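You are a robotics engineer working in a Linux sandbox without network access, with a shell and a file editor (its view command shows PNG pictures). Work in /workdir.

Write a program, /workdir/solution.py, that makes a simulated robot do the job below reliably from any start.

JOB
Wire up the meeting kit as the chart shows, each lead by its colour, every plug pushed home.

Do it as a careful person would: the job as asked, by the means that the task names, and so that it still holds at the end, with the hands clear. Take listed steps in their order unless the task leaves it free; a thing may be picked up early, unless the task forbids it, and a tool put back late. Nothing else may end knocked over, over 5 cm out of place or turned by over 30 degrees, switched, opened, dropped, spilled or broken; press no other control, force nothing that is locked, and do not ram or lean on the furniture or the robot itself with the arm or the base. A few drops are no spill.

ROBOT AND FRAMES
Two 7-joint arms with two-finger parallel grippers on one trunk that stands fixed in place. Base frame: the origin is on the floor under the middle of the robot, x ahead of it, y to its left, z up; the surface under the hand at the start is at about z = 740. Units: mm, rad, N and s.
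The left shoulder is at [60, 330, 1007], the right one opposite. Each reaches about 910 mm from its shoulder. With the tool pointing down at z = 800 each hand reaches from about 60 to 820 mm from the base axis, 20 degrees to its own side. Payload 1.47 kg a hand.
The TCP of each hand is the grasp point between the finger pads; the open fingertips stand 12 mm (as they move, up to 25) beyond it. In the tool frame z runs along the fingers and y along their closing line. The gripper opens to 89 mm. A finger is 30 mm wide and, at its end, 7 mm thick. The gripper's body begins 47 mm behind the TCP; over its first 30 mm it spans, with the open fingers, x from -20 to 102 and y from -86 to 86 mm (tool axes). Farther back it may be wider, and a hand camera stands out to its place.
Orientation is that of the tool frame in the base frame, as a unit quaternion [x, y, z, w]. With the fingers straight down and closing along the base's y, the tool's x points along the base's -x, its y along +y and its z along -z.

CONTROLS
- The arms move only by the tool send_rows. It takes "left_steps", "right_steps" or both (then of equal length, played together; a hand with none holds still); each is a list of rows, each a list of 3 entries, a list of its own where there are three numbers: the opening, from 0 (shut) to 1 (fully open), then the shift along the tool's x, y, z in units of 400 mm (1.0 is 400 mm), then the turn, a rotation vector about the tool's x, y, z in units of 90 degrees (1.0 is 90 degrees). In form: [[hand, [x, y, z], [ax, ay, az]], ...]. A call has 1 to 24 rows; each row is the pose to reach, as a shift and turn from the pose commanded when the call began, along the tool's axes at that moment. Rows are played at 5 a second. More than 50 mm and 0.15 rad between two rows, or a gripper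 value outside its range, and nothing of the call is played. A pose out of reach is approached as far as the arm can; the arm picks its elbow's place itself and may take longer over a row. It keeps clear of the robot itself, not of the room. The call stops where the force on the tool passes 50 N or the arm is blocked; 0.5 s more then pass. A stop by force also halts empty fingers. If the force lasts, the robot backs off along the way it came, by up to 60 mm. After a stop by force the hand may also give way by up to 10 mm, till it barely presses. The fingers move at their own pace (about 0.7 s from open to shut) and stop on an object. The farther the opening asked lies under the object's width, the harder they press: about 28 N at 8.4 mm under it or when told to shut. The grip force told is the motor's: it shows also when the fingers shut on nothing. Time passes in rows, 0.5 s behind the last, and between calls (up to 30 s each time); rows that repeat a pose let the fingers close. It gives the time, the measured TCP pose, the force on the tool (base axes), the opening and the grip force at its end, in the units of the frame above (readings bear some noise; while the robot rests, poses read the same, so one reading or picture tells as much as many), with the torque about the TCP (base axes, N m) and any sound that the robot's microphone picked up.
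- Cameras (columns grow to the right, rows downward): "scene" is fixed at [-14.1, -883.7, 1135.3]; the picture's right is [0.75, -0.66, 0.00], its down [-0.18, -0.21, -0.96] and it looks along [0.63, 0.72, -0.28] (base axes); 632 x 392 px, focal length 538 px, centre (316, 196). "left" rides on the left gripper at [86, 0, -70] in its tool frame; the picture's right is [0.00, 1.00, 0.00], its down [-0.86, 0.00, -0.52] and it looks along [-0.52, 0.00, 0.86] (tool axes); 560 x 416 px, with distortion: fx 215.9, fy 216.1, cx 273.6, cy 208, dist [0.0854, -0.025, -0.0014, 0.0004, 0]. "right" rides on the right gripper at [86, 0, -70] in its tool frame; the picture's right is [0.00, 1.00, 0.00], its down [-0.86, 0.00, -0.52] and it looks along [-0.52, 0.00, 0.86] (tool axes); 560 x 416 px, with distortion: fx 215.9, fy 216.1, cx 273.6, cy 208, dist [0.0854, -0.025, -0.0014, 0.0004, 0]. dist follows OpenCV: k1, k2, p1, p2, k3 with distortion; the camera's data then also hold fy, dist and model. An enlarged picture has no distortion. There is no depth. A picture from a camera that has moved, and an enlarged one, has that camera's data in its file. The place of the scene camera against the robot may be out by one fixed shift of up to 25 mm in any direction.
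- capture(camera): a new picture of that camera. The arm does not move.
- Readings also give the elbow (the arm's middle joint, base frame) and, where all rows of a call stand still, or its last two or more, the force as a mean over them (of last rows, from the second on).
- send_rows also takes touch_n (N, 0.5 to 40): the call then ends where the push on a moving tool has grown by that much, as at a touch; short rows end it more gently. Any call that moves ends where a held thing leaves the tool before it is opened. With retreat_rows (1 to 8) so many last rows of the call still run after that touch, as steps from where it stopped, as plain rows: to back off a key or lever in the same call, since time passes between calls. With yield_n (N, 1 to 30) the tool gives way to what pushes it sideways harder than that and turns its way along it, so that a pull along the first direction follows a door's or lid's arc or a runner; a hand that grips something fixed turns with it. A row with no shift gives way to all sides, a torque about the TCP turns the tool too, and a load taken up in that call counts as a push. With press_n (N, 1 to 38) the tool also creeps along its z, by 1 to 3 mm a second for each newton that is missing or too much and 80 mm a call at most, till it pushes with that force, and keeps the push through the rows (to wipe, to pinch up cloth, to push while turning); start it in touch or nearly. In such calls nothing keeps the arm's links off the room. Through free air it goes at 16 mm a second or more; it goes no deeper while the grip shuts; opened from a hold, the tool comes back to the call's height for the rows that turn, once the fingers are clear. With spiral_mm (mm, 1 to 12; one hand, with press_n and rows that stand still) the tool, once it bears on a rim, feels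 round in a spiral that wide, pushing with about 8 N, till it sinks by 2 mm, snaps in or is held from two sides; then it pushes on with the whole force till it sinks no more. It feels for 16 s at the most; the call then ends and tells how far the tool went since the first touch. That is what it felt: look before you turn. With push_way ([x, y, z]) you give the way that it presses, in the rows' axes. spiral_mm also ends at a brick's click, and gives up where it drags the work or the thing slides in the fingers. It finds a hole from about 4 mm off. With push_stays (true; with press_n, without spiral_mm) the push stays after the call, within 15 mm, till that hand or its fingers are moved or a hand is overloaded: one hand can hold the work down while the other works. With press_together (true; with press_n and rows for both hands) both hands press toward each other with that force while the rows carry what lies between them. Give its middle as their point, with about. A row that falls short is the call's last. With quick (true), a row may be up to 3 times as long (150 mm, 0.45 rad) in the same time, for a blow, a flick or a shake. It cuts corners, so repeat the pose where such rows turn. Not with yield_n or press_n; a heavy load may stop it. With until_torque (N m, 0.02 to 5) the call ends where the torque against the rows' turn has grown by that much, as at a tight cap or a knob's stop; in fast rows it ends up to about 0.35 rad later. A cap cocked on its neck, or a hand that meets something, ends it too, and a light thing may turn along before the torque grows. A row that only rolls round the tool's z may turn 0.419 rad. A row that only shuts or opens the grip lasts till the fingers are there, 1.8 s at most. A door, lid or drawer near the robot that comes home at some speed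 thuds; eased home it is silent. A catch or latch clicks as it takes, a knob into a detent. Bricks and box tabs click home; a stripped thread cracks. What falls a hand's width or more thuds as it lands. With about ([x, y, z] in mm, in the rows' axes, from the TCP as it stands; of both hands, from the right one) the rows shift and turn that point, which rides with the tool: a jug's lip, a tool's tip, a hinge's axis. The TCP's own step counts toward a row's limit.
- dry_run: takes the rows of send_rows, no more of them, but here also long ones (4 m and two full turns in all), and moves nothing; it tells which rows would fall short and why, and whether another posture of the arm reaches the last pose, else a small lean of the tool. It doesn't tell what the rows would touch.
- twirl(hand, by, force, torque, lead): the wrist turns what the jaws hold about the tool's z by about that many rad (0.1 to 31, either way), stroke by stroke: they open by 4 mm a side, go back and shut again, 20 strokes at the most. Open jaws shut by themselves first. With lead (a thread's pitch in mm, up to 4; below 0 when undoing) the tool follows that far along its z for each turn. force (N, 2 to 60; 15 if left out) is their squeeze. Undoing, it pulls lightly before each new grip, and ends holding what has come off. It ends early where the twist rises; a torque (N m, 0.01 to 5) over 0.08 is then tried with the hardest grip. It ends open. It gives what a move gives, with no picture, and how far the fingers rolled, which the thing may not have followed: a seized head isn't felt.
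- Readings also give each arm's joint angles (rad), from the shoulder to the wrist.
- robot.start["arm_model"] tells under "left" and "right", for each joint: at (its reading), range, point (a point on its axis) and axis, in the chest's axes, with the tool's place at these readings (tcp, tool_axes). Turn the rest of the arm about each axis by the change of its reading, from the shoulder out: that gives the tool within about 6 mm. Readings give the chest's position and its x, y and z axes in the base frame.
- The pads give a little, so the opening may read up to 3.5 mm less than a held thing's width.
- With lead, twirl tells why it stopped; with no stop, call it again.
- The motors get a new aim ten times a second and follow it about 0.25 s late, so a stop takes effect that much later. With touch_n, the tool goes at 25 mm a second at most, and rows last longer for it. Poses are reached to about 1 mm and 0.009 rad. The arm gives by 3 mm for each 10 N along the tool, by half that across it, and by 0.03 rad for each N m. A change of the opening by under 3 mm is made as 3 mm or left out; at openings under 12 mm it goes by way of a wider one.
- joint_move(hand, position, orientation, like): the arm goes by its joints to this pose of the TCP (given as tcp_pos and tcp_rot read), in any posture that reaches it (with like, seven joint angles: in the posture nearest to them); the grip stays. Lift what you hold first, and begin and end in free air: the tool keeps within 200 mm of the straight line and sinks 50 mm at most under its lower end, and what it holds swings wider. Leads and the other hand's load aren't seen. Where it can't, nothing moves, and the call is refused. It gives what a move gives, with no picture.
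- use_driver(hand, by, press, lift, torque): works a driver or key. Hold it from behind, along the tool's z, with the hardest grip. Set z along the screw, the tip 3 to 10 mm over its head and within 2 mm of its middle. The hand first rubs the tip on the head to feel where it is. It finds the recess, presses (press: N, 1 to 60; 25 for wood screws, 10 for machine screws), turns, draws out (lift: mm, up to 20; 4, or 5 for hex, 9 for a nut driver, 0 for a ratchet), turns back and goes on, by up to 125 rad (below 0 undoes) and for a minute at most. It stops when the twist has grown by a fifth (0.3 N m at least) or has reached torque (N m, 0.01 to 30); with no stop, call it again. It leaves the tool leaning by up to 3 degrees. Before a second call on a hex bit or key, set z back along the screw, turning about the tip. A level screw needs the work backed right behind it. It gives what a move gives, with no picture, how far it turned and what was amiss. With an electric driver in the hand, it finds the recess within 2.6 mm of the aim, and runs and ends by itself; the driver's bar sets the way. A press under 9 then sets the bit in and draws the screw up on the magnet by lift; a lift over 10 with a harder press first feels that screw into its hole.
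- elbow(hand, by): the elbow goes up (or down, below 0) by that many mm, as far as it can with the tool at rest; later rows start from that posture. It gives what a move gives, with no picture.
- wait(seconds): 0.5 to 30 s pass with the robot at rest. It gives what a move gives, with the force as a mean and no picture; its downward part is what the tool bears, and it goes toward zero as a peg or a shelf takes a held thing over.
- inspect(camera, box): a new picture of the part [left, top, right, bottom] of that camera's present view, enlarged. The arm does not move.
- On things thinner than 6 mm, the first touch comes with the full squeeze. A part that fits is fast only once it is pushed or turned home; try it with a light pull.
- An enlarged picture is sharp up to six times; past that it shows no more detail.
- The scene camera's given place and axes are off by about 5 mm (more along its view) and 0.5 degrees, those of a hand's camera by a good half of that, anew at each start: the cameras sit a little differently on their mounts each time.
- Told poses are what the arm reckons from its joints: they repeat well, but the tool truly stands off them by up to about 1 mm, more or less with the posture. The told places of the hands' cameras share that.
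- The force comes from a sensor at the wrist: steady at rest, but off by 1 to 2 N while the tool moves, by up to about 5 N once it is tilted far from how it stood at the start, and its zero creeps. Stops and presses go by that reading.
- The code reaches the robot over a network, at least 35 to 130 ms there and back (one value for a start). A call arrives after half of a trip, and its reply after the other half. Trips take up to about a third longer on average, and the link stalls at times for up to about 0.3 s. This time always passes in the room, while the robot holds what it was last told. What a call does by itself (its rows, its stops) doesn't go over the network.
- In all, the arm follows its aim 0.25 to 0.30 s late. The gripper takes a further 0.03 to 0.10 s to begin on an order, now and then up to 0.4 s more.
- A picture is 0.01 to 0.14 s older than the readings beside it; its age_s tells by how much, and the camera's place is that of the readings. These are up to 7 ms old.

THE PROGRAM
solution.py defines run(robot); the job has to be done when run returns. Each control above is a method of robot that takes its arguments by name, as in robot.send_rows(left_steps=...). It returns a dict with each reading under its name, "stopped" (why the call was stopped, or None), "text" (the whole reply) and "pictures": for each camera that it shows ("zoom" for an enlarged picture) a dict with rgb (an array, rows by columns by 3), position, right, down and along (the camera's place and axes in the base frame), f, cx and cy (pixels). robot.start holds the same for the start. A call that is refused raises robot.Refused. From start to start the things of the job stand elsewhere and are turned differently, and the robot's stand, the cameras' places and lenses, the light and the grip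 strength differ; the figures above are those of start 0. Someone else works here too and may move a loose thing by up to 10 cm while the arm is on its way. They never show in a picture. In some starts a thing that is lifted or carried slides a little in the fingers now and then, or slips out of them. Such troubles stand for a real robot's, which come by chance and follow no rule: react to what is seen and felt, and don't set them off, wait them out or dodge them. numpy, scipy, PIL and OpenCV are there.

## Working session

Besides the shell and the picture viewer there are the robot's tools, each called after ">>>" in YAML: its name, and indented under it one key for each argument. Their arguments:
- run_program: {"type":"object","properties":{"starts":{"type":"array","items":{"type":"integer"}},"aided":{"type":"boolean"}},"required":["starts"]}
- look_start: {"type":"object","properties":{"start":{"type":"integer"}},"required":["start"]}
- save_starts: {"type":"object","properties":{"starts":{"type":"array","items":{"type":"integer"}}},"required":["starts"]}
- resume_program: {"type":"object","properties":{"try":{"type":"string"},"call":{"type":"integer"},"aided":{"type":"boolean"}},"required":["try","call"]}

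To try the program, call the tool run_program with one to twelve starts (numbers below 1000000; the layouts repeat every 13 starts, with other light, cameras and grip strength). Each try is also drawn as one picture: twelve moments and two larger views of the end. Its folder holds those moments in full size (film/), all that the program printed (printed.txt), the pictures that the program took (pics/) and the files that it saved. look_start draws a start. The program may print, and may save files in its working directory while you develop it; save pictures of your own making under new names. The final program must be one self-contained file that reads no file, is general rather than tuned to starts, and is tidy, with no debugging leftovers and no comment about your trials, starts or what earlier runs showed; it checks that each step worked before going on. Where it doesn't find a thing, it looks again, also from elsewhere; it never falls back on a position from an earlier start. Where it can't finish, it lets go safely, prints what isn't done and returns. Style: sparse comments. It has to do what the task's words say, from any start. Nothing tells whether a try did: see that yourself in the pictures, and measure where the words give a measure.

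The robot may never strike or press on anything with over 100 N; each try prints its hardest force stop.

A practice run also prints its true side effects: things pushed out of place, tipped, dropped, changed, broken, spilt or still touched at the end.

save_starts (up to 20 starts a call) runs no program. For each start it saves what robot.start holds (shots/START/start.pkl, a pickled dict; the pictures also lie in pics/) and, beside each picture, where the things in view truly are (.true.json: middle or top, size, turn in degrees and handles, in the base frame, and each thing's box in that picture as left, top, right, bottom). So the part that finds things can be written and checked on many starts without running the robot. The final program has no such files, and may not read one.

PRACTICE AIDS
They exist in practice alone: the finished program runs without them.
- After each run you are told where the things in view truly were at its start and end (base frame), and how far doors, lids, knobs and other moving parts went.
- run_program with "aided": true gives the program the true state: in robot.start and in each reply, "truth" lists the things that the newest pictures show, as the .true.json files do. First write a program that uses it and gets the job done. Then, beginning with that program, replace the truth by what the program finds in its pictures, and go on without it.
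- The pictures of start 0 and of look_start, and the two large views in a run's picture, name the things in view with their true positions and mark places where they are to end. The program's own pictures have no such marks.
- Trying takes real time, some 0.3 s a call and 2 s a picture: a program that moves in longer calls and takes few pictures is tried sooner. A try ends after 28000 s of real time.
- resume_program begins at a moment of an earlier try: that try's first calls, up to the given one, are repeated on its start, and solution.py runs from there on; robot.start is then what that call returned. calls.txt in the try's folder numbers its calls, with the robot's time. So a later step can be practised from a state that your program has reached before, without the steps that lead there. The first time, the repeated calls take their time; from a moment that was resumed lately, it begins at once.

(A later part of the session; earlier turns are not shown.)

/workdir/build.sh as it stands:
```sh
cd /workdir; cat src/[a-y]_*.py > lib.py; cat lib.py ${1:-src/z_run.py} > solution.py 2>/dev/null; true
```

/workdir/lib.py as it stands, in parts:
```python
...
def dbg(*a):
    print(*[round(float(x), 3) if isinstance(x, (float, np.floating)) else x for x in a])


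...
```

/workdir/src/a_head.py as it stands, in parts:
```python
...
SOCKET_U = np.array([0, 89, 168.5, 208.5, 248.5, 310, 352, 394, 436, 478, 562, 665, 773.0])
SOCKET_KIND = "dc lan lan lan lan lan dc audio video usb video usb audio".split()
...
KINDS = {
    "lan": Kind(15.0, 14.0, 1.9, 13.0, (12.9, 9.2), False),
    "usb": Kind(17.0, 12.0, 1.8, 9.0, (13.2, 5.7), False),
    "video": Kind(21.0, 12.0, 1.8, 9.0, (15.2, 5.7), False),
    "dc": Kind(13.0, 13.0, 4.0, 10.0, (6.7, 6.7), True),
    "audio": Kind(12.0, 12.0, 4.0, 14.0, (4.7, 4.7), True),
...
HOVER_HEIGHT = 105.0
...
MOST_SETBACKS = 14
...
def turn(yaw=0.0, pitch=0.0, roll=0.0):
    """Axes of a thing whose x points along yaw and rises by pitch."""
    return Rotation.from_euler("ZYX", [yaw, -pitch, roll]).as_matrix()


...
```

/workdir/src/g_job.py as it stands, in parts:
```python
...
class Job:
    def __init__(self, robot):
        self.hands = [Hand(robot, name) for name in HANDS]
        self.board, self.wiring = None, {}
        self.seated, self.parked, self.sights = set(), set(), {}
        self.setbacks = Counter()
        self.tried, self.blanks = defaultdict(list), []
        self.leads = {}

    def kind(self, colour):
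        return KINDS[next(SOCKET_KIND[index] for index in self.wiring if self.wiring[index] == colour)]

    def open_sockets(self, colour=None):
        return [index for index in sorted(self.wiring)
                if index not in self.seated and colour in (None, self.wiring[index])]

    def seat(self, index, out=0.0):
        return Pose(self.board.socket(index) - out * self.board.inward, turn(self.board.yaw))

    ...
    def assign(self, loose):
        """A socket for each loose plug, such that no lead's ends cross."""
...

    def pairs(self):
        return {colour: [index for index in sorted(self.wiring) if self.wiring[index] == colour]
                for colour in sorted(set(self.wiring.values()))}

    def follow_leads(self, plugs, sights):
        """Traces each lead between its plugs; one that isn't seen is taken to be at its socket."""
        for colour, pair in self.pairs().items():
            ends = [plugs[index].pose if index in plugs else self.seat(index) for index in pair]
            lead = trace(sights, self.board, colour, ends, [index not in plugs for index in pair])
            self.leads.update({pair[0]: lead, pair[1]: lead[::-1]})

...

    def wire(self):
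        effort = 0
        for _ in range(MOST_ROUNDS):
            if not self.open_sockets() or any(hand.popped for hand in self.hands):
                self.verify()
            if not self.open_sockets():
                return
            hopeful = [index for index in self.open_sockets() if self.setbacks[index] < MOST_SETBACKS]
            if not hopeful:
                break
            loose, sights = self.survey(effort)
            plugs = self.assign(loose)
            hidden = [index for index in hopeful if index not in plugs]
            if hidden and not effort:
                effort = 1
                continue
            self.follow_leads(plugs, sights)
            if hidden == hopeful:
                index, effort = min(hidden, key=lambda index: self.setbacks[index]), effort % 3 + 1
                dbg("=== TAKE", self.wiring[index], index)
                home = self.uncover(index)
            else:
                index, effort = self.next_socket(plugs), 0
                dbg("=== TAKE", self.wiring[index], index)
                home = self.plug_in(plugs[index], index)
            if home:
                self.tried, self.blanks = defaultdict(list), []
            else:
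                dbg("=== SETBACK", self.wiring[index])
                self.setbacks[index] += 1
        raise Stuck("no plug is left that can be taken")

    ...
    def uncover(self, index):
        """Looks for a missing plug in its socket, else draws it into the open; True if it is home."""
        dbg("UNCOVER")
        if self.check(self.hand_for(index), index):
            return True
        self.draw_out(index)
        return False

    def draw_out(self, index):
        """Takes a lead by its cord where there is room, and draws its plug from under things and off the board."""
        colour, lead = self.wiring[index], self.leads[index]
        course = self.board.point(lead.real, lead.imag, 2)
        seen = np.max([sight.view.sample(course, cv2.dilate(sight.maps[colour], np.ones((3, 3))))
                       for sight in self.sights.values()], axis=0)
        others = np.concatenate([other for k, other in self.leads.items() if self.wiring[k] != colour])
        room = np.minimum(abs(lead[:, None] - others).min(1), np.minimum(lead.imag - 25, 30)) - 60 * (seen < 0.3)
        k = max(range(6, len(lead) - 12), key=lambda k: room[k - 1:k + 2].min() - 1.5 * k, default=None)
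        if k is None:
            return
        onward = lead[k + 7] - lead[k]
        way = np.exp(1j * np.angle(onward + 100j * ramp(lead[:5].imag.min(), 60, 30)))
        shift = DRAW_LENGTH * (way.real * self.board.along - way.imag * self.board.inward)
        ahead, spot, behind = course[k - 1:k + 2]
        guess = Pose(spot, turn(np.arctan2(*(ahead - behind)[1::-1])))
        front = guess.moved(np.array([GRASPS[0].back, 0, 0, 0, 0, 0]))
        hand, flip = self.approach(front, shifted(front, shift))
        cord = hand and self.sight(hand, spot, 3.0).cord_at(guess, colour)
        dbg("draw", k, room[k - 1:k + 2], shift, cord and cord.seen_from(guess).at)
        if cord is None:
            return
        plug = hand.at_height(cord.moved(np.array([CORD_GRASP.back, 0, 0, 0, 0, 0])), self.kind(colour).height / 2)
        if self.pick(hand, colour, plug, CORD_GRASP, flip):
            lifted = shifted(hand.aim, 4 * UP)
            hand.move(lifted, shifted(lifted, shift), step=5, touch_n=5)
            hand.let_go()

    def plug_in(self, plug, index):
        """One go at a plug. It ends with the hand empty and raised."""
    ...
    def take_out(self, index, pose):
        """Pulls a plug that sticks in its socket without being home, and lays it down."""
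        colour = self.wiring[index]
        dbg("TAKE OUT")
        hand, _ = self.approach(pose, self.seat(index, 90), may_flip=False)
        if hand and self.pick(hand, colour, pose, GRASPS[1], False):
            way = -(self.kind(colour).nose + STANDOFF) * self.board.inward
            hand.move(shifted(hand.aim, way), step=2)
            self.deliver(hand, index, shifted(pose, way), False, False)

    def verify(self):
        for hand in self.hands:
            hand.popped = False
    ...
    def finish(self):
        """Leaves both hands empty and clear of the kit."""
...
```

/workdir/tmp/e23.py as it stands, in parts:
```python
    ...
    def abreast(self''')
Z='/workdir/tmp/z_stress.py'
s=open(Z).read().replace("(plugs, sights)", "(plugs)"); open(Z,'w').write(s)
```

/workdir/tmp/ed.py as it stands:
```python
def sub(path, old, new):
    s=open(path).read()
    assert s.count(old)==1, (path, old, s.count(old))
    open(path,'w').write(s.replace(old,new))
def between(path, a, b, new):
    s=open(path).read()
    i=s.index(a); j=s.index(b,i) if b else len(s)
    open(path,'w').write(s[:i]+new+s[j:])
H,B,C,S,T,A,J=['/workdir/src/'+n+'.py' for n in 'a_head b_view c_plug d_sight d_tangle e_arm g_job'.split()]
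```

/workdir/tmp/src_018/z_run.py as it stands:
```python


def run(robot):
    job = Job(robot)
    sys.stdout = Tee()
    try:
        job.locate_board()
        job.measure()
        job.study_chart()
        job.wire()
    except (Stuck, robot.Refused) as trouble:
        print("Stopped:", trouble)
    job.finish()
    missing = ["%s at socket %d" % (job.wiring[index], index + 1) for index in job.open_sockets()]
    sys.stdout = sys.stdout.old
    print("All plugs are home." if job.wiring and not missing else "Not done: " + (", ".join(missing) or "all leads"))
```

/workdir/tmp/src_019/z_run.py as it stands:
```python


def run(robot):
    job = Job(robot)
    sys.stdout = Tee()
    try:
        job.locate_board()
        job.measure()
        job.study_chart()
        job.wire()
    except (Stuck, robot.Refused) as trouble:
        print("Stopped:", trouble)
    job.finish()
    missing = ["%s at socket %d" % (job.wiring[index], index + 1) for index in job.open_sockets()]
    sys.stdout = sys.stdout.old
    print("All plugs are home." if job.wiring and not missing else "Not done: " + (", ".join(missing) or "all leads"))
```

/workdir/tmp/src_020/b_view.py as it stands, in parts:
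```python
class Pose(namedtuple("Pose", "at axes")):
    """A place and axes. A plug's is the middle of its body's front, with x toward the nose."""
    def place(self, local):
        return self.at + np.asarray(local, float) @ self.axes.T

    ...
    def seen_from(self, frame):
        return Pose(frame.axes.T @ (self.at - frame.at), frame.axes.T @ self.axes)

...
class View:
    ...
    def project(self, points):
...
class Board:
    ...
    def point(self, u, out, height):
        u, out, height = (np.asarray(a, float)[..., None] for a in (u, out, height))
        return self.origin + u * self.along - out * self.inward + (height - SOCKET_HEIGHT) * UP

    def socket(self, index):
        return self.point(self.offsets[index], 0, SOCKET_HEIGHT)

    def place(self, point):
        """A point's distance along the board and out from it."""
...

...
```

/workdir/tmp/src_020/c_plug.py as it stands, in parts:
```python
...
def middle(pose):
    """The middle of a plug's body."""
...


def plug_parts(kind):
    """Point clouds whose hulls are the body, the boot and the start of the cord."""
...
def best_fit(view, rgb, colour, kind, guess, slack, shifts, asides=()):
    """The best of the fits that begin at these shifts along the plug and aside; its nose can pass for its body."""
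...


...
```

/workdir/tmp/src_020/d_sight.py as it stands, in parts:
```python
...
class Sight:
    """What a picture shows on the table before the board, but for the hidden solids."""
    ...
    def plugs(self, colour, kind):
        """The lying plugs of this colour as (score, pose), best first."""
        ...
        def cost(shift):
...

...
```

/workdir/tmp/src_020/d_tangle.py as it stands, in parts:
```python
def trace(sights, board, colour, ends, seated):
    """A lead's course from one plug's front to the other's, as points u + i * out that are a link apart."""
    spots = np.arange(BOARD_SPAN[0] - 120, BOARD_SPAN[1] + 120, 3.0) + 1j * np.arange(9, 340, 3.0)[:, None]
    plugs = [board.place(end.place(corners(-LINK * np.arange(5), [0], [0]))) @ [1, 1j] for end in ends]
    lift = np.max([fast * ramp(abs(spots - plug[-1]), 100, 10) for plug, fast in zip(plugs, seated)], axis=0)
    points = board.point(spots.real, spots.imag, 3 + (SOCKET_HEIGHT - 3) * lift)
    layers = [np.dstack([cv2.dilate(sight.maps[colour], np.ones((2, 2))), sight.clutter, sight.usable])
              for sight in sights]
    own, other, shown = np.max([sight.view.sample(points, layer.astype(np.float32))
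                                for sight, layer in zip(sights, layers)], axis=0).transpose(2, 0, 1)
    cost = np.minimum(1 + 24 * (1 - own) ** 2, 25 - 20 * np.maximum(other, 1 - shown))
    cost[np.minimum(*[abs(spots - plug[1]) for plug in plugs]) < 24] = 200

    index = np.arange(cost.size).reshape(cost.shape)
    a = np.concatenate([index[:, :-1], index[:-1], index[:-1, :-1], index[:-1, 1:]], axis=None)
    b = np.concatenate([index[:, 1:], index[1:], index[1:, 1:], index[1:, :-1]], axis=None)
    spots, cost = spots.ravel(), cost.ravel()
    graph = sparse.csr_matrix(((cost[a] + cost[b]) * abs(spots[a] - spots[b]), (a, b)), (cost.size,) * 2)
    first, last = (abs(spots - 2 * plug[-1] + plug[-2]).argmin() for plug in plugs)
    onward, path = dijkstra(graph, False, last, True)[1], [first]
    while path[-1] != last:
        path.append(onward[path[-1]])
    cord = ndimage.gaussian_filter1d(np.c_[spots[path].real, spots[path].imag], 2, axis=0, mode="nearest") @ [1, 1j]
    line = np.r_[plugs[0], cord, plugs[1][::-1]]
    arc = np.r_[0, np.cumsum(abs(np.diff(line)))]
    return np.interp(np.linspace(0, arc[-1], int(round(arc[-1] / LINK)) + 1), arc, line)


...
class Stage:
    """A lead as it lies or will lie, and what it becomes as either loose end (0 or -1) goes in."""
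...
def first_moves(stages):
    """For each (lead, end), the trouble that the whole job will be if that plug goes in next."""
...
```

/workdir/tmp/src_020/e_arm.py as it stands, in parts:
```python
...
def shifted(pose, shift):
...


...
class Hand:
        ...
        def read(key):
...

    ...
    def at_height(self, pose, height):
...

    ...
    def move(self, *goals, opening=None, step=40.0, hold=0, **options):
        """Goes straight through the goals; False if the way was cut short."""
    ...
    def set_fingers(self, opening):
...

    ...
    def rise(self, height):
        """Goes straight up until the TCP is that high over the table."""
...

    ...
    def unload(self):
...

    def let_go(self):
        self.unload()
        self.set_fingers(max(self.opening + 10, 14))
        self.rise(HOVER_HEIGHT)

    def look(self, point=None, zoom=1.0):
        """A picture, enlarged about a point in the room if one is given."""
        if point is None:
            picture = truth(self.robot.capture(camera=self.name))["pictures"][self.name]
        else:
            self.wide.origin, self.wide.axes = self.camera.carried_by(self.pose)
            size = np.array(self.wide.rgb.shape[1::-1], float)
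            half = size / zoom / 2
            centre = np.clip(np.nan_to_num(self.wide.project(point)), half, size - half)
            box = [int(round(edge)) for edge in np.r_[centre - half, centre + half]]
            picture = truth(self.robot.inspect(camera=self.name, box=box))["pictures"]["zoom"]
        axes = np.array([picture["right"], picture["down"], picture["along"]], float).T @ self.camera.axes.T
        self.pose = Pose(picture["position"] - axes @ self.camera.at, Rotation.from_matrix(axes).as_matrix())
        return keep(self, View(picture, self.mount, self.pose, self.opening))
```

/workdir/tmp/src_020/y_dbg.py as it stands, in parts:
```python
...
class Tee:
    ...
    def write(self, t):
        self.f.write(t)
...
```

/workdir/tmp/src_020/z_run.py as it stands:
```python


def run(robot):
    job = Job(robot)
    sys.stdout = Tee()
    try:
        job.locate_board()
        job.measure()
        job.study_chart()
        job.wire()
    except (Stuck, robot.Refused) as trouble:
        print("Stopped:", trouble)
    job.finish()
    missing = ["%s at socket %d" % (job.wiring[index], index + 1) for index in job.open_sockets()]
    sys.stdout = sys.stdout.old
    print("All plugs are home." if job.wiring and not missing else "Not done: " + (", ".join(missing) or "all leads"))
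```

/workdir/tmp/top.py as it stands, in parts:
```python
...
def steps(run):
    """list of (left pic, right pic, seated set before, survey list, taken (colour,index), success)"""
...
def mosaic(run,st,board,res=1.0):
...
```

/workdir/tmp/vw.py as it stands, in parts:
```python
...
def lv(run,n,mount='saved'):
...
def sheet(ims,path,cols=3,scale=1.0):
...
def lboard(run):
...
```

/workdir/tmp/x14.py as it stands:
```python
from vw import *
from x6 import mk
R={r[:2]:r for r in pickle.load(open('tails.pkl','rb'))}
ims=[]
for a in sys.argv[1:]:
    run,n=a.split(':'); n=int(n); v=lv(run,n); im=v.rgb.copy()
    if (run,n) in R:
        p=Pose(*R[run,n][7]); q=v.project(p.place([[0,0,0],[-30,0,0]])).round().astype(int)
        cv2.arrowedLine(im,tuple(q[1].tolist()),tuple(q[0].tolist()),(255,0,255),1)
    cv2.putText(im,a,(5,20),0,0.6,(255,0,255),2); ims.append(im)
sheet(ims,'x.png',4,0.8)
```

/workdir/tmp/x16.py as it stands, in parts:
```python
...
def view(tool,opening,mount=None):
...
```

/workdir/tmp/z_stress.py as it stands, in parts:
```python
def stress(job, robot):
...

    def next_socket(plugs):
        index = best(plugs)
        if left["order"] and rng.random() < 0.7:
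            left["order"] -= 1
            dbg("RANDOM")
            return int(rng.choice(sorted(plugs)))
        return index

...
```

```bash
cd /workdir; bash build.sh; cd tmp; cat > fp.py <<'E'
from vw import *
import os
W={0:'red',6:'red',1:'yellow',2:'yellow',3:'blue',5:'blue',7:'green',12:'green',8:'black',10:'black',9:'orange',11:'orange'}
res=defaultdict(list)
for d in sorted(glob.glob('/workdir/runs/018*')+glob.glob('/workdir/runs/020*')):
    run=os.path.basename(d); b=lboard(run); seated=set()
    for l in open(d+'/log.txt'):
        w=l.split()
        if not w: continue
        if w[0]=='pic': pic=int(w[1]); f=float(w[3])
        if w[0]=='verify': seated.add(int(w[1]))
        if w[0] in('verify','grasp'):
            v=None
            for i,c in W.items():
                if i in seated: continue
                v=v or lv(run,pic)
                seat=Pose(b.socket(i),turn(b.yaw)); px=v.project(middle(seat))
                if not(70<px[0]<v.rgb.shape[1]-70 and 70<px[1]<v.rgb.shape[0]-70): continue
                pose,found=best_fit(v,v.rgb/v.white,c,KINDS[SOCKET_KIND[i]],seat,(3,2,.3,.01,.01,.02),(0,-5,-10))
                deep,aside,_=pose.seen_from(seat).at
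                res[c].append((round(found,2),round(deep,1),round(aside,1),run,pic,i))
for c,r in res.items(): print(c,len(r),sorted(r,reverse=True)[:8])
E
python3 fp.py | sed 's/np.float64//g'
```

```text
red 20 [(0.12, (-10.4), (0.0), '020_start10', 96, 6), (0.12, (-13.1), (-0.1), '018_start115', 105, 6), (0.11, (-9.6), (0.2), '018_start113', 19, 6), (0.11, (-9.7), (0.5), '018_start114', 46, 6), (0.11, (-10.3), (-0.7), '018_start107', 31, 6), (0.11, (-10.8), (0.4), '018_start116', 49, 6), (0.11, (-13.0), (0.3), '020_start37', 113, 6), (0.1, (-10.2), (-0.6), '020_start37', 19, 6)]
black 32 [(0.3, (-9.9), (-1.3), '020_start4', 200, 8), (0.29, (-10.1), (-0.5), '020_start4', 211, 8), (0.27, (-11.3), (-1.4), '018_start105', 16, 8), (0.22, (-10.1), (1.2), '018_start107', 70, 10), (0.22, (-11.9), (-0.5), '020_start1', 16, 8), (0.21, (-8.6), (-0.6), '018_start113', 25, 8), (0.21, (-12.7), (-0.4), '018_start104', 70, 10), (0.2, (-8.7), (-0.6), '018_start114', 64, 8)]
orange 8 [(0.2, (-11.3), (0.6), '020_start7', 52, 9), (0.18, (-13.7), (-0.1), '020_start11', 46, 9), (0.17, (-12.3), (0.3), '020_start11', 16, 11), (0.17, (-13.4), (0.3), '018_start107', 64, 9), (0.17, (-14.3), (-0.4), '018_start105', 16, 9), (0.16, (-11.4), (0.5), '020_start11', 49, 9), (0.16, (-11.7), (-0.2), '020_start10', 75, 9), (0.06, (-10.5), (-0.1), '020_start1', 16, 9)]
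blue 23 [(0.14, (-9.9), (0.3), '020_start4', 45, 5), (0.11, (-1.6), (0.1), '020_start37', 113, 5), (0.07, (-1.1), (-0.1), '018_start105', 28, 5), (0.07, (-1.5), (-1.5), '018_start113', 73, 5), (0.05, (2.6), (0.6), '018_start115', 108, 5), (0.05, (-0.2), (-0.4), '018_start106', 85, 5), (0.05, (-0.6), (0.2), '018_start113', 76, 5), (0.05, (-6.1), (-0.0), '020_start2', 61, 5)]
yellow 9 [(0.17, (-13.9), (1.6), '020_start37', 70, 1), (0.16, (-13.0), (-0.8), '020_start7', 108, 2), (0.15, (-14.8), (0.2), '018_start115', 52, 1), (0.14, (-11.7), (-0.7), '020_start7', 37, 2), (0.14, (-12.4), (-0.6), '020_start12', 111, 2), (0.14, (-13.5), (-0.3), '018_start106', 22, 1), (0.12, (-14.7), (1.4), '020_start2', 40, 1), (0.07, (-9.7), (1.5), '020_start11', 55, 1)]
green 11 [(0.04, (-6.5), (-0.0), '018_start114', 52, 7), (0.03, (-0.7), (-0.3), '020_start7', 46, 7), (0.03, (-1.1), (0.3), '018_start110', 49, 7), (0.01, (0.0), (-0.4), '020_start2', 79, 7), (0.0, (0.0), (0.0), '020_start12', 22, 12), (0.0, (0.0), (0.0), '020_start10', 75, 7), (0.0, (0.0), (0.0), '018_start116', 82, 12), (0.0, (0.0), (-0.0), '018_start115', 25, 7)]
```

```bash
cd /workdir/tmp; cat > body_wire.py <<'E'
def body(job, robot):
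    job.wire()
    job.finish()
    print("OPEN", job.open_sockets())
E
python3 mkresume.py 020_start1 "[0,1,2,3,5,6,7,9,10,11,12]" body_wire.py
```

```text
(no output)
```

>>> resume_program:
  try: "020_start1"
  call: 468
  aided: true

```text
start 1: the program ran to its end; ended at 1480 s after 500 calls; force stops 0; side effects: none; picture: runs/021_start1/film.png
truly, at the start (base frame, mm): red lead middle [376.0, 165.0, 742.0]; red plug middle [535.0, 321.0, 746.0], turned -102.0 degrees; red plug middle [457.0, -41.0, 746.0], turned -102.0 degrees; blue lead middle [410.0, 101.0, 743.0]; blue plug middle [453.0, 255.0, 747.0], turned -68.0 degrees; blue plug middle [547.0, 18.0, 747.0], turned -68.0 degrees; yellow lead middle [452.0, 189.0, 742.0]; yellow plug middle [536.0, 237.0, 747.0], turned -106.0 degrees; yellow plug middle [497.0, 103.0, 747.0], turned -106.0 degrees; green lead middle [414.0, -311.0, 743.0]; green plug middle [564.0, -148.0, 746.0], turned -98.0 degrees; green plug middle [506.0, -513.0, 746.0], turned -100.0 degrees; orange lead middle [409.0, -288.0, 743.0]; orange plug middle [539.0, -193.0, 746.0], turned -106.0 degrees; orange plug middle [461.0, -436.0, 746.0], turned -106.0 degrees; black lead middle [482.0, -318.0, 742.0]
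truly, at the end (base frame, mm): red lead middle [457.0, 126.0, 749.0]; red plug middle [585.0, 305.0, 768.0], turned -90.0 degrees; red plug middle [585.0, -48.0, 768.0], turned -90.0 degrees; blue lead middle [473.0, 42.0, 754.0]; blue plug middle [586.0, 96.0, 768.0], turned -90.0 degrees; blue plug middle [586.0, -6.0, 768.0], turned -90.0 degrees; yellow lead middle [511.0, 176.0, 760.0]; yellow plug middle [586.0, 215.0, 768.0], turned -91.0 degrees; yellow plug middle [586.0, 136.0, 768.0], turned -90.0 degrees; green lead middle [468.0, -276.0, 749.0]; green plug middle [587.0, -90.0, 768.0], turned -90.0 degrees; green plug middle [587.0, -470.0, 768.0], turned -90.0 degrees; orange lead middle [480.0, -273.0, 750.0]; orange plug middle [584.0, -173.0, 767.0], turned -94.0 degrees; orange plug middle [584.0, -362.0, 768.0], turned -90.0 degrees; black lead middle [527.0, -196.0, 766.0]
   left 0.0 [ 435.9  154.5 1041.6] F [0. 0. 0.] o 88.8 j7 -2.66 el 350.0  
   right 0.0 [ 421.3 -191.6 1051.4] F [0. 0. 0.] o 88.8 j7 -2.419 el -450.1
```

```bash
cd /workdir; bash tmp/sm.sh 021_start1 | cut -c1-300; tail -12 runs/021_start1/log.txt | cut -c1-200; ls runs/021_start1/*.pkl | wc -l
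```

```text
## 021_start1
 survey1
 748.7 black 8 UNCOVER v8:-1.8/0.18 v8:-1.7/0.18 v8:-9.67/0.18 R draw 6 [-37.39 -46.46 -48.89] [-49.96 -36.71   0.  ] None SETBACK survey2
 793.7 black 8 R p23 c0.88/0.46 UNCOVER v8:-9.6/0.18 v8:-1.67/0.18 v8:-9.82/0.18 SETBACK survey1
 848.1 black 8 UNCOVER v8:-1.7/0.18 v8:-9.51/0.18 v8:-9.46/0.18 R draw 6 [-35.54 -36.41 -39.69] [-48.64 -38.44   0.  ] None SETBACK survey2
 895.7 black 8 R p49 c0.76/0.10 UNCOVER v8:-1.66/0.08 v8:-1.83/0.18 v8:-9.57/0.18 v8:-9.46/0.18 SETBACK survey1
 956.0 black 8 UNCOVER v8:-1.71/0.18 v8:-1.71/0.18 v8:-9.51/0.18 R draw 6 [-38.51 -45.71 -46.08] [-49.63 -37.16   0.  ] None SETBACK survey2
1004.6 black 8 R UNCOVER v8:-1.86/0.18 v8:-9.4/0.19 v8:-9.33/0.19 R draw 12 [-76. -76. -76.] [-50.84  35.49  -0.  ] None SETBACK survey1
1069.6 black 8 UNCOVER v8:-1.84/0.18 v8:-1.63/0.18 v8:-9.65/0.19 R draw 6 [-35.19 -39.31 -43.88] [-48.66 -38.42   0.  ] None SETBACK survey2
1117.4 black 8 UNCOVER v8:-1.63/0.19 v8:-2.03/0.17 v8:-9.4/0.18 R draw 6 [-34.32 -37.35 -41.86] [-47.19 -40.21   0.  ] None SETBACK survey3
1159.6 black 8 R p115 c0.76/0.32 UNCOVER v8:-1.78/0.18 v8:-1.44/0.18 v8:-1.58/0.18 v8:-9.53/0.19 R draw 10 [24.77 30.   30.  ] [-50.4  -36.11   0.  ] [0. 1. 0.] w-18.2 STOP SETBACK
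1207.3 black 8 R p123 c1.07/0.64 gslide STOP SETBACK
1221.0 black 8 R p126 c1.07/0.64 g6 STOP w-13.9 set down 7.1 STOP SNAG STOP SETBACK
1249.9 black 8 R p129 c1.14/0.56 gdraw R draw 13 [30. 30. 30.] [-53.42 -31.46   0.  ] [-0.  3.  0.] STOP w-17.8 SETBACK <pop -0.1>
1286.1 black 8 R p133 c1.18/0.71 g2 w-0.1 h0.41/0.25 h0.31/0.31 o(0.16,0.02,0.94) <snap -17.> v8:-0.21/0.64 v0:0./0.96 v1:0.2/0.99 v2:0.48/0.98 v3:0.43/1.0 v5:0.31/1.0 v6:-0.33/1.0 v7:-0.25/0.98 v8:0.82/0.69 v9:-0.28/0.44 v10:-9.05/0.19 v10:-9.21/0.18 v10:-9.1/0.18 v11:0.72/0.97 v12:0.37/1.0
1375.3 black 10 R p153 c1.18/0.45 g5 ROUGH w1.8 set down 22.8 SETBACK
1402.7 black 10 R p156 c1.25/0.79 g0 w0.1 h0.09/0.32 h-0.04/0.17 o(0.28,0.24,0.94) <snap -13.9> v10:1.43/0.77 v0:0.04/0.98 v1:0.23/0.97 v2:0.72/0.97 v3:0.36/1.0 v5:0.39/1.0 v6:-0.37/0.99 v7:-0.2/1.0 v8:-0.37/0.58 v9:-0.31/0.47 v10:1.36/0.59 v11:0.37/0.90 v12:0.85/1.0 OPEN [] end 1479.6
   pic 169 right 867
verify 10 black [1.36 0.33 0.02] 0.595
   pic 170 right 865
verify 11 orange [ 0.37 -1.19  0.04] 0.901
   right 1462.6 [ 569.4 -328.   900.9] F [ 0.2  0.4 -0.1] o 30.8 j7 -2.78 el -330.2  
   right 1469.6 [ 568.5 -539.8  900.3] F [ 0.2  0.6 -0.1] o 30.8 j7 2.768 el -362.0  
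   right 1471.2 [ 568.9 -540.   860.4] F [0.3 0.6 0.1] o 30.8 j7 2.751 el -364.1  
   pic 171 right 864
verify 12 green [ 0.85  0.19 -0.09] 1.0
   right 1472.7 [ 568.7 -539.9  900.5] F [ 0.2  0.7 -0.1] o 30.8 j7 2.766 el -362.1  
   right 1479.6 [ 444.3 -289.8 1025.2] F [0.3 0.4 0. ] o 30.8 j7 -2.749 el -332.9  
OPEN []
171
```

```bash
cd /workdir; grep -n -A22 "pic 130 " runs/021_start1/log.txt | cut -c1-170; cd tmp; python3 x14.py 021_start1:2 021_start1:120 021_start1:123 021_start1:126 021_start1:129 021_start1:130 021_start1:132 021_start1:133 021_start1:136 021_start1:153 021_start1:156 021_start1:168
```

```text
473:   pic 130 right 654
474-draw 13 [30. 30. 30.] [-53.42 -31.46   0.  ] [-0.  3.  0.]
475-   right 1264.7 [ 510.5 -193.5  820.9] F [-0.2  0.2  0. ] o 16.0 j7 2.534 el -290.0  
476-   right 1269.3 [ 511.6 -192.6  769.1] F [-0.4  0.2  1.7] o 16.0 j7 2.517 el -278.1  stopped in row 20 (right hand): the force on the tool changed by as much as was a
477-   right 1270.1 [ 511.5 -192.6  769.3] F [-0.1  0.4  1.1] o 16.0 j7 2.517 el -278.1  
478-   right 1271.2 [ 511.6 -192.6  769.5] F [-0.2  0.4  0.9] o 3.2 j7 2.517 el -278.1  
479-width -17.8
480-   right 1274.6 [ 459.5 -224.1  774. ] F [4.  0.2 0.4] o 3.2 j7 2.491 el -295.8  
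481-   right 1275.6 [ 459.9 -224.1  773.5] F [2.7 0.1 0.3] o 3.2 j7 2.491 el -295.8  
482-   right 1276.6 [ 458.9 -223.6  773.4] F [0.3 0.3 0.2] o 14.4 j7 2.492 el -295.8  
483-   right 1278.0 [ 463.8 -224.7  844.4] F [10.7 -1.3 -6.9] o 16.0 j7 2.515 el -316.1  
484-=== SETBACK black
485-   right 1279.3 [ 459.1 -224.1  899.9] F [-0.1  0.6 -0.1] o 14.4 j7 2.539 el -327.8 heard: pop 
486-   right 1286.1 [ 444.8 -289.3 1025.2] F [0.4 0.2 0.1] o 14.4 j7 -2.74 el -335.1  
487-   pic 131 left 216
488-   pic 132 right 216
489-survey 0 [('black', [550.0, 88.0], 0.65, 1.19)]
490-costs {8: 0.0} [40, 48, 67, 33, 66, 30]
491-=== TAKE black 8
492-plan right False 2.95
493-   right 1292.9 [ 495.8 -257.4  900.3] F [-0.2  0.4  0.2] o 14.4 j7 2.094 el -150.1  
494-   right 1294.7 [ 496.2 -257.7  845.5] F [0.2 0.3 0.4] o 14.4 j7 2.047 el -143.9  
495-   pic 133 right 654
```

View /workdir/tmp/x.png

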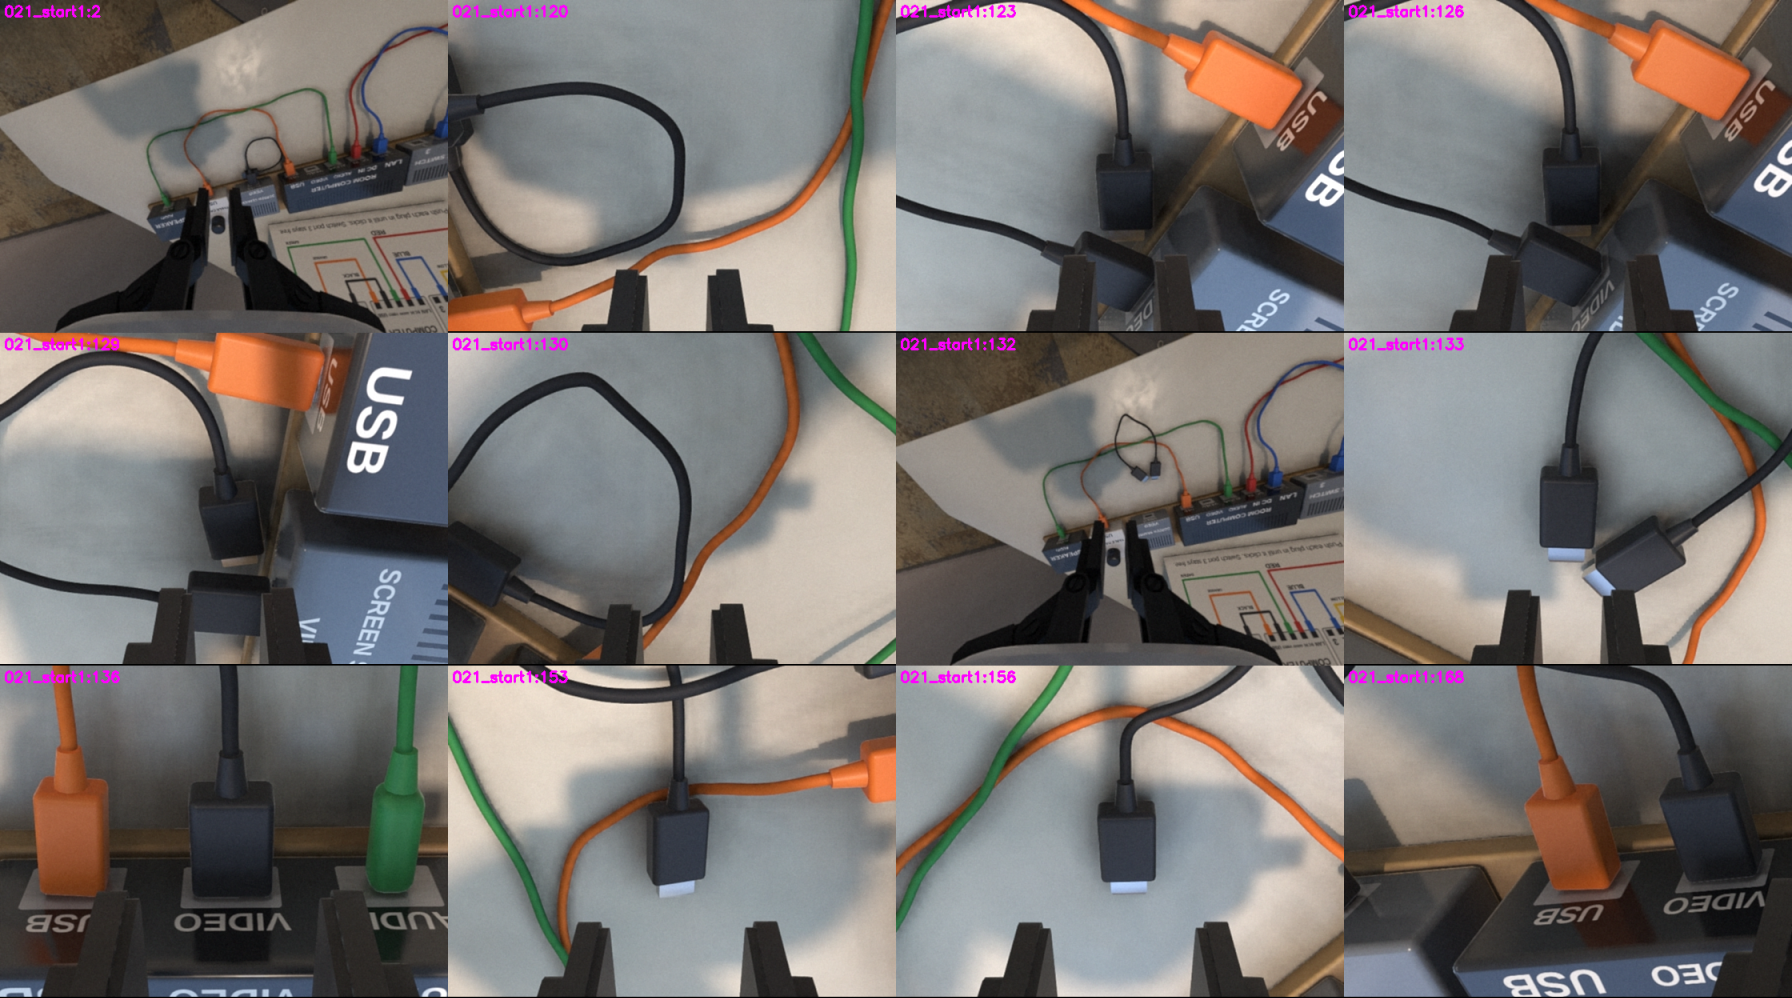

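```bash
cd /workdir/tmp; cat > e24.py <<'E'
from ed import *
sub(T, '''    """A lead's course from one plug's front to the other's, as points u + i * out that are a link apart."""
''', '''    """A lead's course from one plug's front to the other's, as points u + i * out that are a link apart.

    With one end given, the course begins where the cord from that end is lost from view.
    """
''')
sub(T, "    cost[np.minimum(*[abs(spots - plug[1]) for plug in plugs]) < 24] = 200\n",
       "    cost[np.min([abs(spots - plug[1]) for plug in plugs], axis=0) < 24] = 200\n")
between(T, "    first, last = (abs(spots", "    arc = ", '''    first, last = (abs(spots - 2 * plug[-1] + plug[-2]).argmin() for plug in (plugs[0], plugs[-1]))
    spent, onward = dijkstra(graph, False, last, True)
    onward[last] = last
    if len(plugs) == 1:
        tree = sparse.csr_matrix((abs(spots - spots[onward]), (index.ravel(), onward)), graph.shape)
        first = (6 * dijkstra(tree, False, last) - spent).argmax()
    path = [first]
    while path[-1] != last:
        path.append(onward[path[-1]])
    cord = ndimage.gaussian_filter1d(np.c_[spots[path].real, spots[path].imag], 2, axis=0, mode="nearest") @ [1, 1j]
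    line = np.concatenate(plugs[:-1] + [cord, plugs[-1][::-1]])
''')
between(J, "    def follow_leads(self", "    def wire(self", '''    def course(self, indices, sights):
        """The course of a lead from the plugs for these sockets; one that isn't seen is taken to be at its socket."""
        ends = [self.plugs[index].pose if index in self.plugs else self.seat(index) for index in indices]
        return trace(sights, self.board, self.wiring[indices[0]], ends, [index not in self.plugs for index in indices])

    def next_socket(self):
        """The socket to fill now, so that the leads get least in one another's way to the end."""
        pairs = self.pairs()
        stages = [Stage(self.leads[self.wiring[pair[0]]], frozenset(end for end in (0, -1) if pair[end] in self.plugs),
                        SOCKET_U[pair]) for pair in pairs]
        costs = {pairs[k][end]: cost for (k, end), cost in first_moves(stages).items()}
        dbg("costs", {k: round(float(c), 2) for k, c in costs.items()}, [len(s.lead) for s in stages])
        return min(costs, key=lambda index: costs[index] + max(0.0, 0.9 - self.plugs[index].score)
                   + 0.15 * self.setbacks[index] + 10 * (self.setbacks[index] >= MOST_SETBACKS))

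''')
between(J, "    def pairs(self", "    def course(self", "")
sub(J, '''        pairs = self.pairs()
        stages = [Stage(self.leads[self.wiring[pair[0]]], frozenset(end for end in (0, -1) if pair[end] in self.plugs),
                        SOCKET_U[pair]) for pair in pairs]
''', '''        pairs = [self.sockets(colour) for colour in self.leads]
        stages = [Stage(lead, frozenset(end for end in (0, -1) if pair[end] in self.plugs), SOCKET_U[pair])
                  for pair, lead in zip(pairs, self.leads.values())]
''')
between(J, "    def kind(self, colour):", "    def seat(self", '''    def sockets(self, colour=None):
        return [index for index in sorted(self.wiring) if colour in (None, self.wiring[index])]

    def open_sockets(self, colour=None):
        return [index for index in self.sockets(colour) if index not in self.seated]

    def kind(self, colour):
        return KINDS[SOCKET_KIND[self.sockets(colour)[0]]]

''')
sub(J, "        self.leads = {}\n", "        self.plugs, self.leads = {}, {}\n")
sub(J, '''            plugs = self.assign(loose)
            hidden = [index for index in hopeful if index not in plugs]
''', '''            self.plugs = self.assign(loose)
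            hidden = [index for index in hopeful if index not in self.plugs]
''')
sub(J, "            self.follow_leads(plugs, sights)\n",
"            self.leads = {colour: self.course(self.sockets(colour), sights) for colour in sorted(COLOURS)}\n")
sub(J, "sorted(COLOURS)", "self.colours()")
sub(J, "    def sockets(self, colour=None):", '''    def colours(self):
        return sorted(set(self.wiring.values()))

    def sockets(self, colour=None):''')
sub(J, "self.next_socket(plugs), 0", "self.next_socket(), 0")
sub(J, "self.plug_in(plugs[index], index)", "self.plug_in(self.plugs[index], index)")
between(J, "        self.draw_out(index)\n        return False\n", "        k = max(range(6", '''        colour = self.wiring[index]
        other_end = [other for other in self.sockets(colour) if other != index]
        self.draw_out(colour, self.course(other_end, list(self.sights.values())))
        return False

    def draw_out(self, colour, lead):
        """Takes a cord where there is room, and draws the lead's first plug from under things and off the board."""
        others = np.concatenate([self.leads[other] for other in self.leads if other != colour])
        room = np.minimum(abs(lead[:, None] - others).min(1), np.minimum(lead.imag - 25, 30))
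''')
sub(J, "ahead, spot, behind = course[k - 1:k + 2]", "ahead, spot, behind = self.board.point(lead.real, lead.imag, 2)[k - 1:k + 2]")
sub(J, '''            hand.move(lifted, shifted(lifted, shift), step=5, touch_n=5)
''', '''            hand.move(lifted, shifted(lifted, shift), step=4, touch_n=3.5)
            hand.move(shifted(hand.aim, -0.12 * shift), step=4)
''')
sub(J, '''            self.draw_out(index)
''', '''            lead = self.leads[colour]
            self.draw_out(colour, lead if index == self.sockets(colour)[0] else lead[::-1])
''')
between(A, "    def let_go(self):", "    def look(self", '''    def let_go(self):
        """Opens the fingers and raises them; where a cord hangs on, they go back and open wider."""
        self.unload()
        low, width = self.aim, max(self.opening, 8)
        for wider in (10, 22):
            self.set_fingers(width + wider)
            if self.move(self.at_height(low, HOVER_HEIGHT), step=5, touch_n=4):
                return
            self.move(low, step=5, touch_n=4)
        self.rise(HOVER_HEIGHT)

''')
Z='/workdir/tmp/z_stress.py'
s=open(Z).read().replace("next_socket(plugs)", "next_socket()").replace("best(plugs)", "best()").replace("sorted(plugs)", "sorted(job.plugs)"); open(Z,'w').write(s)
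E
python3 e24.py; cd ..; python3 final.py; bash build.sh; cd tmp; cat > nt.py <<'E'
from top import *
W={0:'red',6:'red',1:'yellow',2:'yellow',3:'blue',5:'blue',7:'green',12:'green',8:'black',10:'black',9:'orange',11:'orange'}
ims=[]
for run,which in (('020_start1',[9,12,16,18]),('020_start4',[10,12,13,16,17,25]),('020_start7',[15,22])):
    b=lboard(run); S=steps(run)
    for n in which:
        st=S[n]
        hidden=[Pose(b.socket(i),turn(b.yaw)).place(np.vstack(plug_parts(KINDS[SOCKET_KIND[i]])[:2])) for i in st['seated']]
        sights=[Sight(v,v.white,b,hidden) for v in [lv(run,p) for p in st['pics']]]
        im=mosaic(run,st,b,1.25).copy()
        for i in st['seated']:
            if sum(W[j]==W[i] for j in st['seated'])==1:
                lead=trace(sights,b,W[i],[Pose(b.socket(i),turn(b.yaw))],[True])
                P=np.c_[(lead.real+140)/1.25,(lead.imag+10)/1.25].round().astype(int)
                for p in P: cv2.circle(im,tuple(map(int,p)),1,(255,0,255),-1)
                cv2.circle(im,tuple(map(int,P[0])),5,(0,255,255),1)
        ims.append(im)
sheet(ims,'x.png',2)
E
python3 nt.py
```

```text
unused def run
1559 linesTraceback (most recent call last):
  File "/workdir/tmp/nt.py", line 1, in <module>
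    from top import *
  File "/workdir/tmp/top.py", line 1, in <module>
    from vw import *
  File "/workdir/tmp/vw.py", line 2, in <module>
    from lib import *
  File "/workdir/lib.py", line 7, in <module>
    from scipy import ndimage, sparse
  File "<frozen importlib._bootstrap>", line 1420, in _handle_fromlist
    return _importlib.import_module(f'scipy.{name}')
           ~~~~~~~~~~~~~~~~~~~~~~~~^^^^^^^^^^^^^^^^^
    return _bootstrap._gcd_import(name[level:], package, level)
           ~~~~~~~~~~~~~~~~~~~~~~^^^^^^^^^^^^^^^^^^^^^^^^^^^^^^
    from ._support_alternative_backends import *
    from scipy._lib._array_api import (
        is_cupy, is_jax, scipy_namespace_for, SCIPY_ARRAY_API
    )
    from scipy._lib.array_api_compat import (
    ...<11 lines>...
    )
    from numpy import *  # noqa: F403  # pyright: ignore[reportWildcardImportFromLibrary]
    ^^^^^^^^^^^^^^^^^^^
  File "<frozen importlib._bootstrap>", line 1418, in _handle_fromlist
  File "<frozen importlib._bootstrap>", line 1420, in _handle_fromlist
    import numpy.testing as testing
    from ._private import extbuild
    import pathlib
    from ._local import *
    import ntpath
  File "<frozen importlib._bootstrap>", line 1360, in _find_and_load
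  File "<frozen importlib._bootstrap>", line 1331, in _find_and_load_unlocked
  File "<frozen importlib._bootstrap>", line 935, in _load_unlocked
  File "<frozen importlib._bootstrap>", line 1176, in exec_module
  File "<frozen ntpath>", line 172, in <module>
  File "/workdir/tmp/nt.py", line 5, in <module>
    b=lboard(run); S=steps(run)
      ^^^^^^
NameError: name 'lboard' is not defined
```

View /workdir/tmp/x.png

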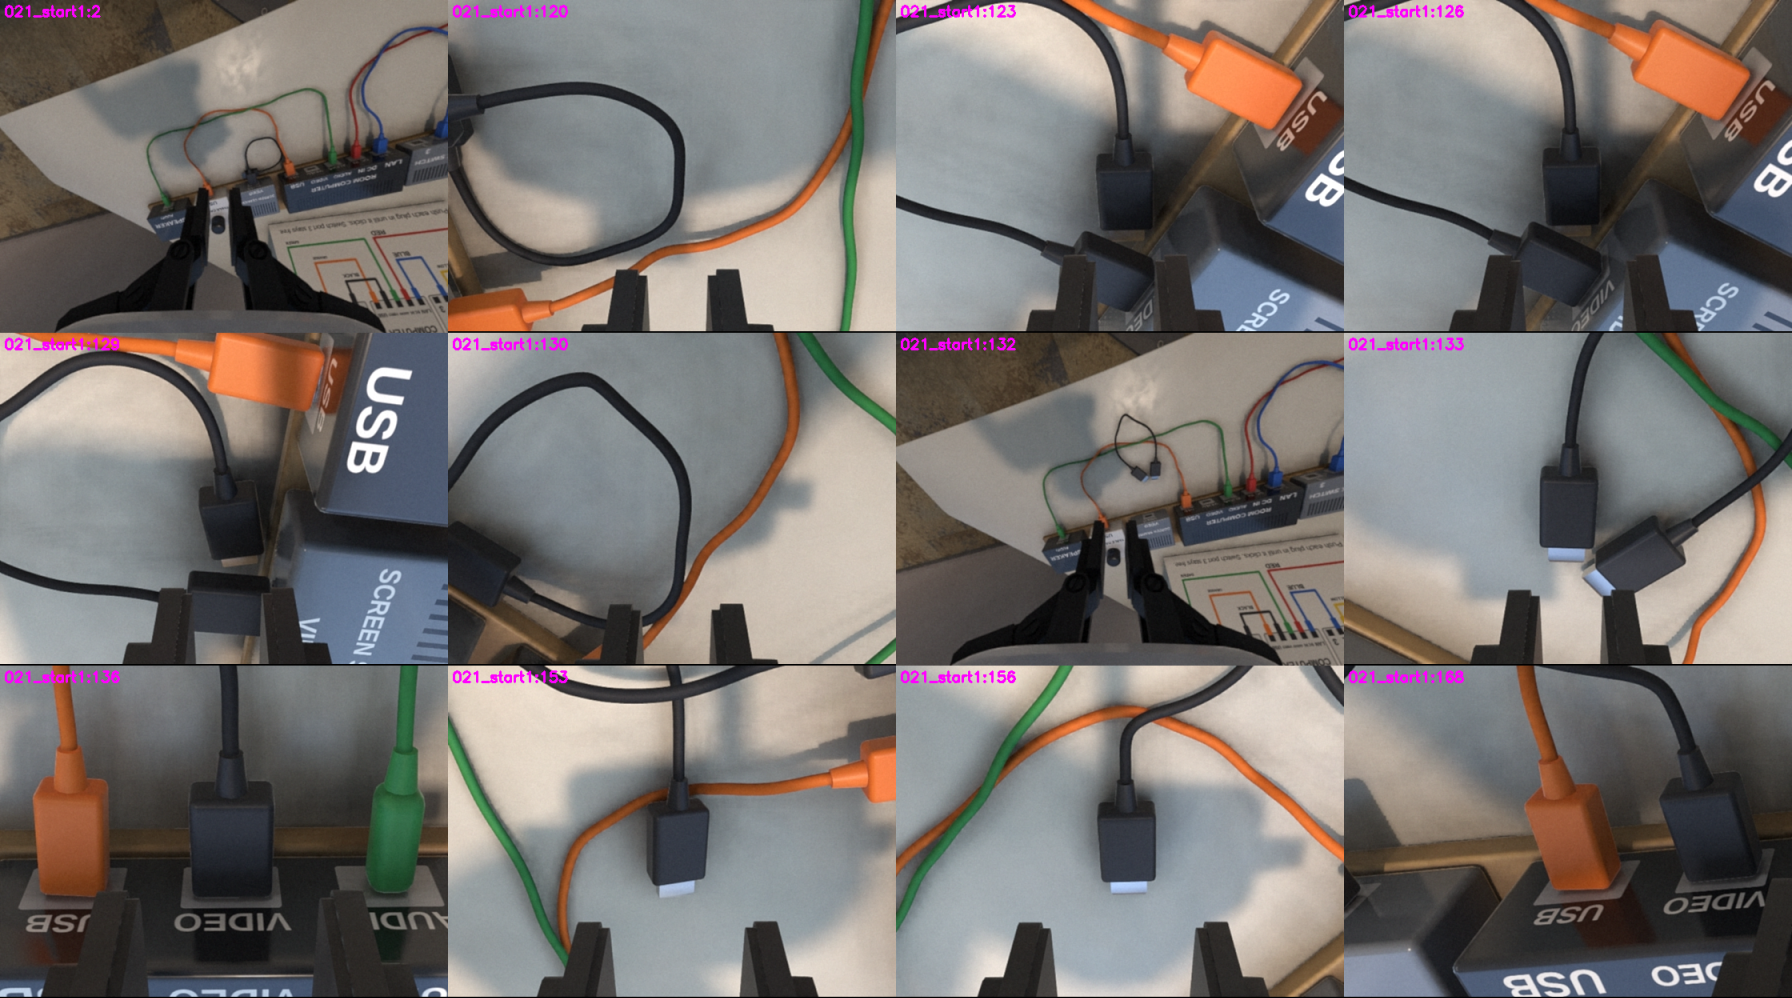

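```bash
cd /workdir/tmp; mv nt.py lost_end.py; rm -f __pycache__/nt.*; python3 lost_end.py
```

```text
(no output)
```

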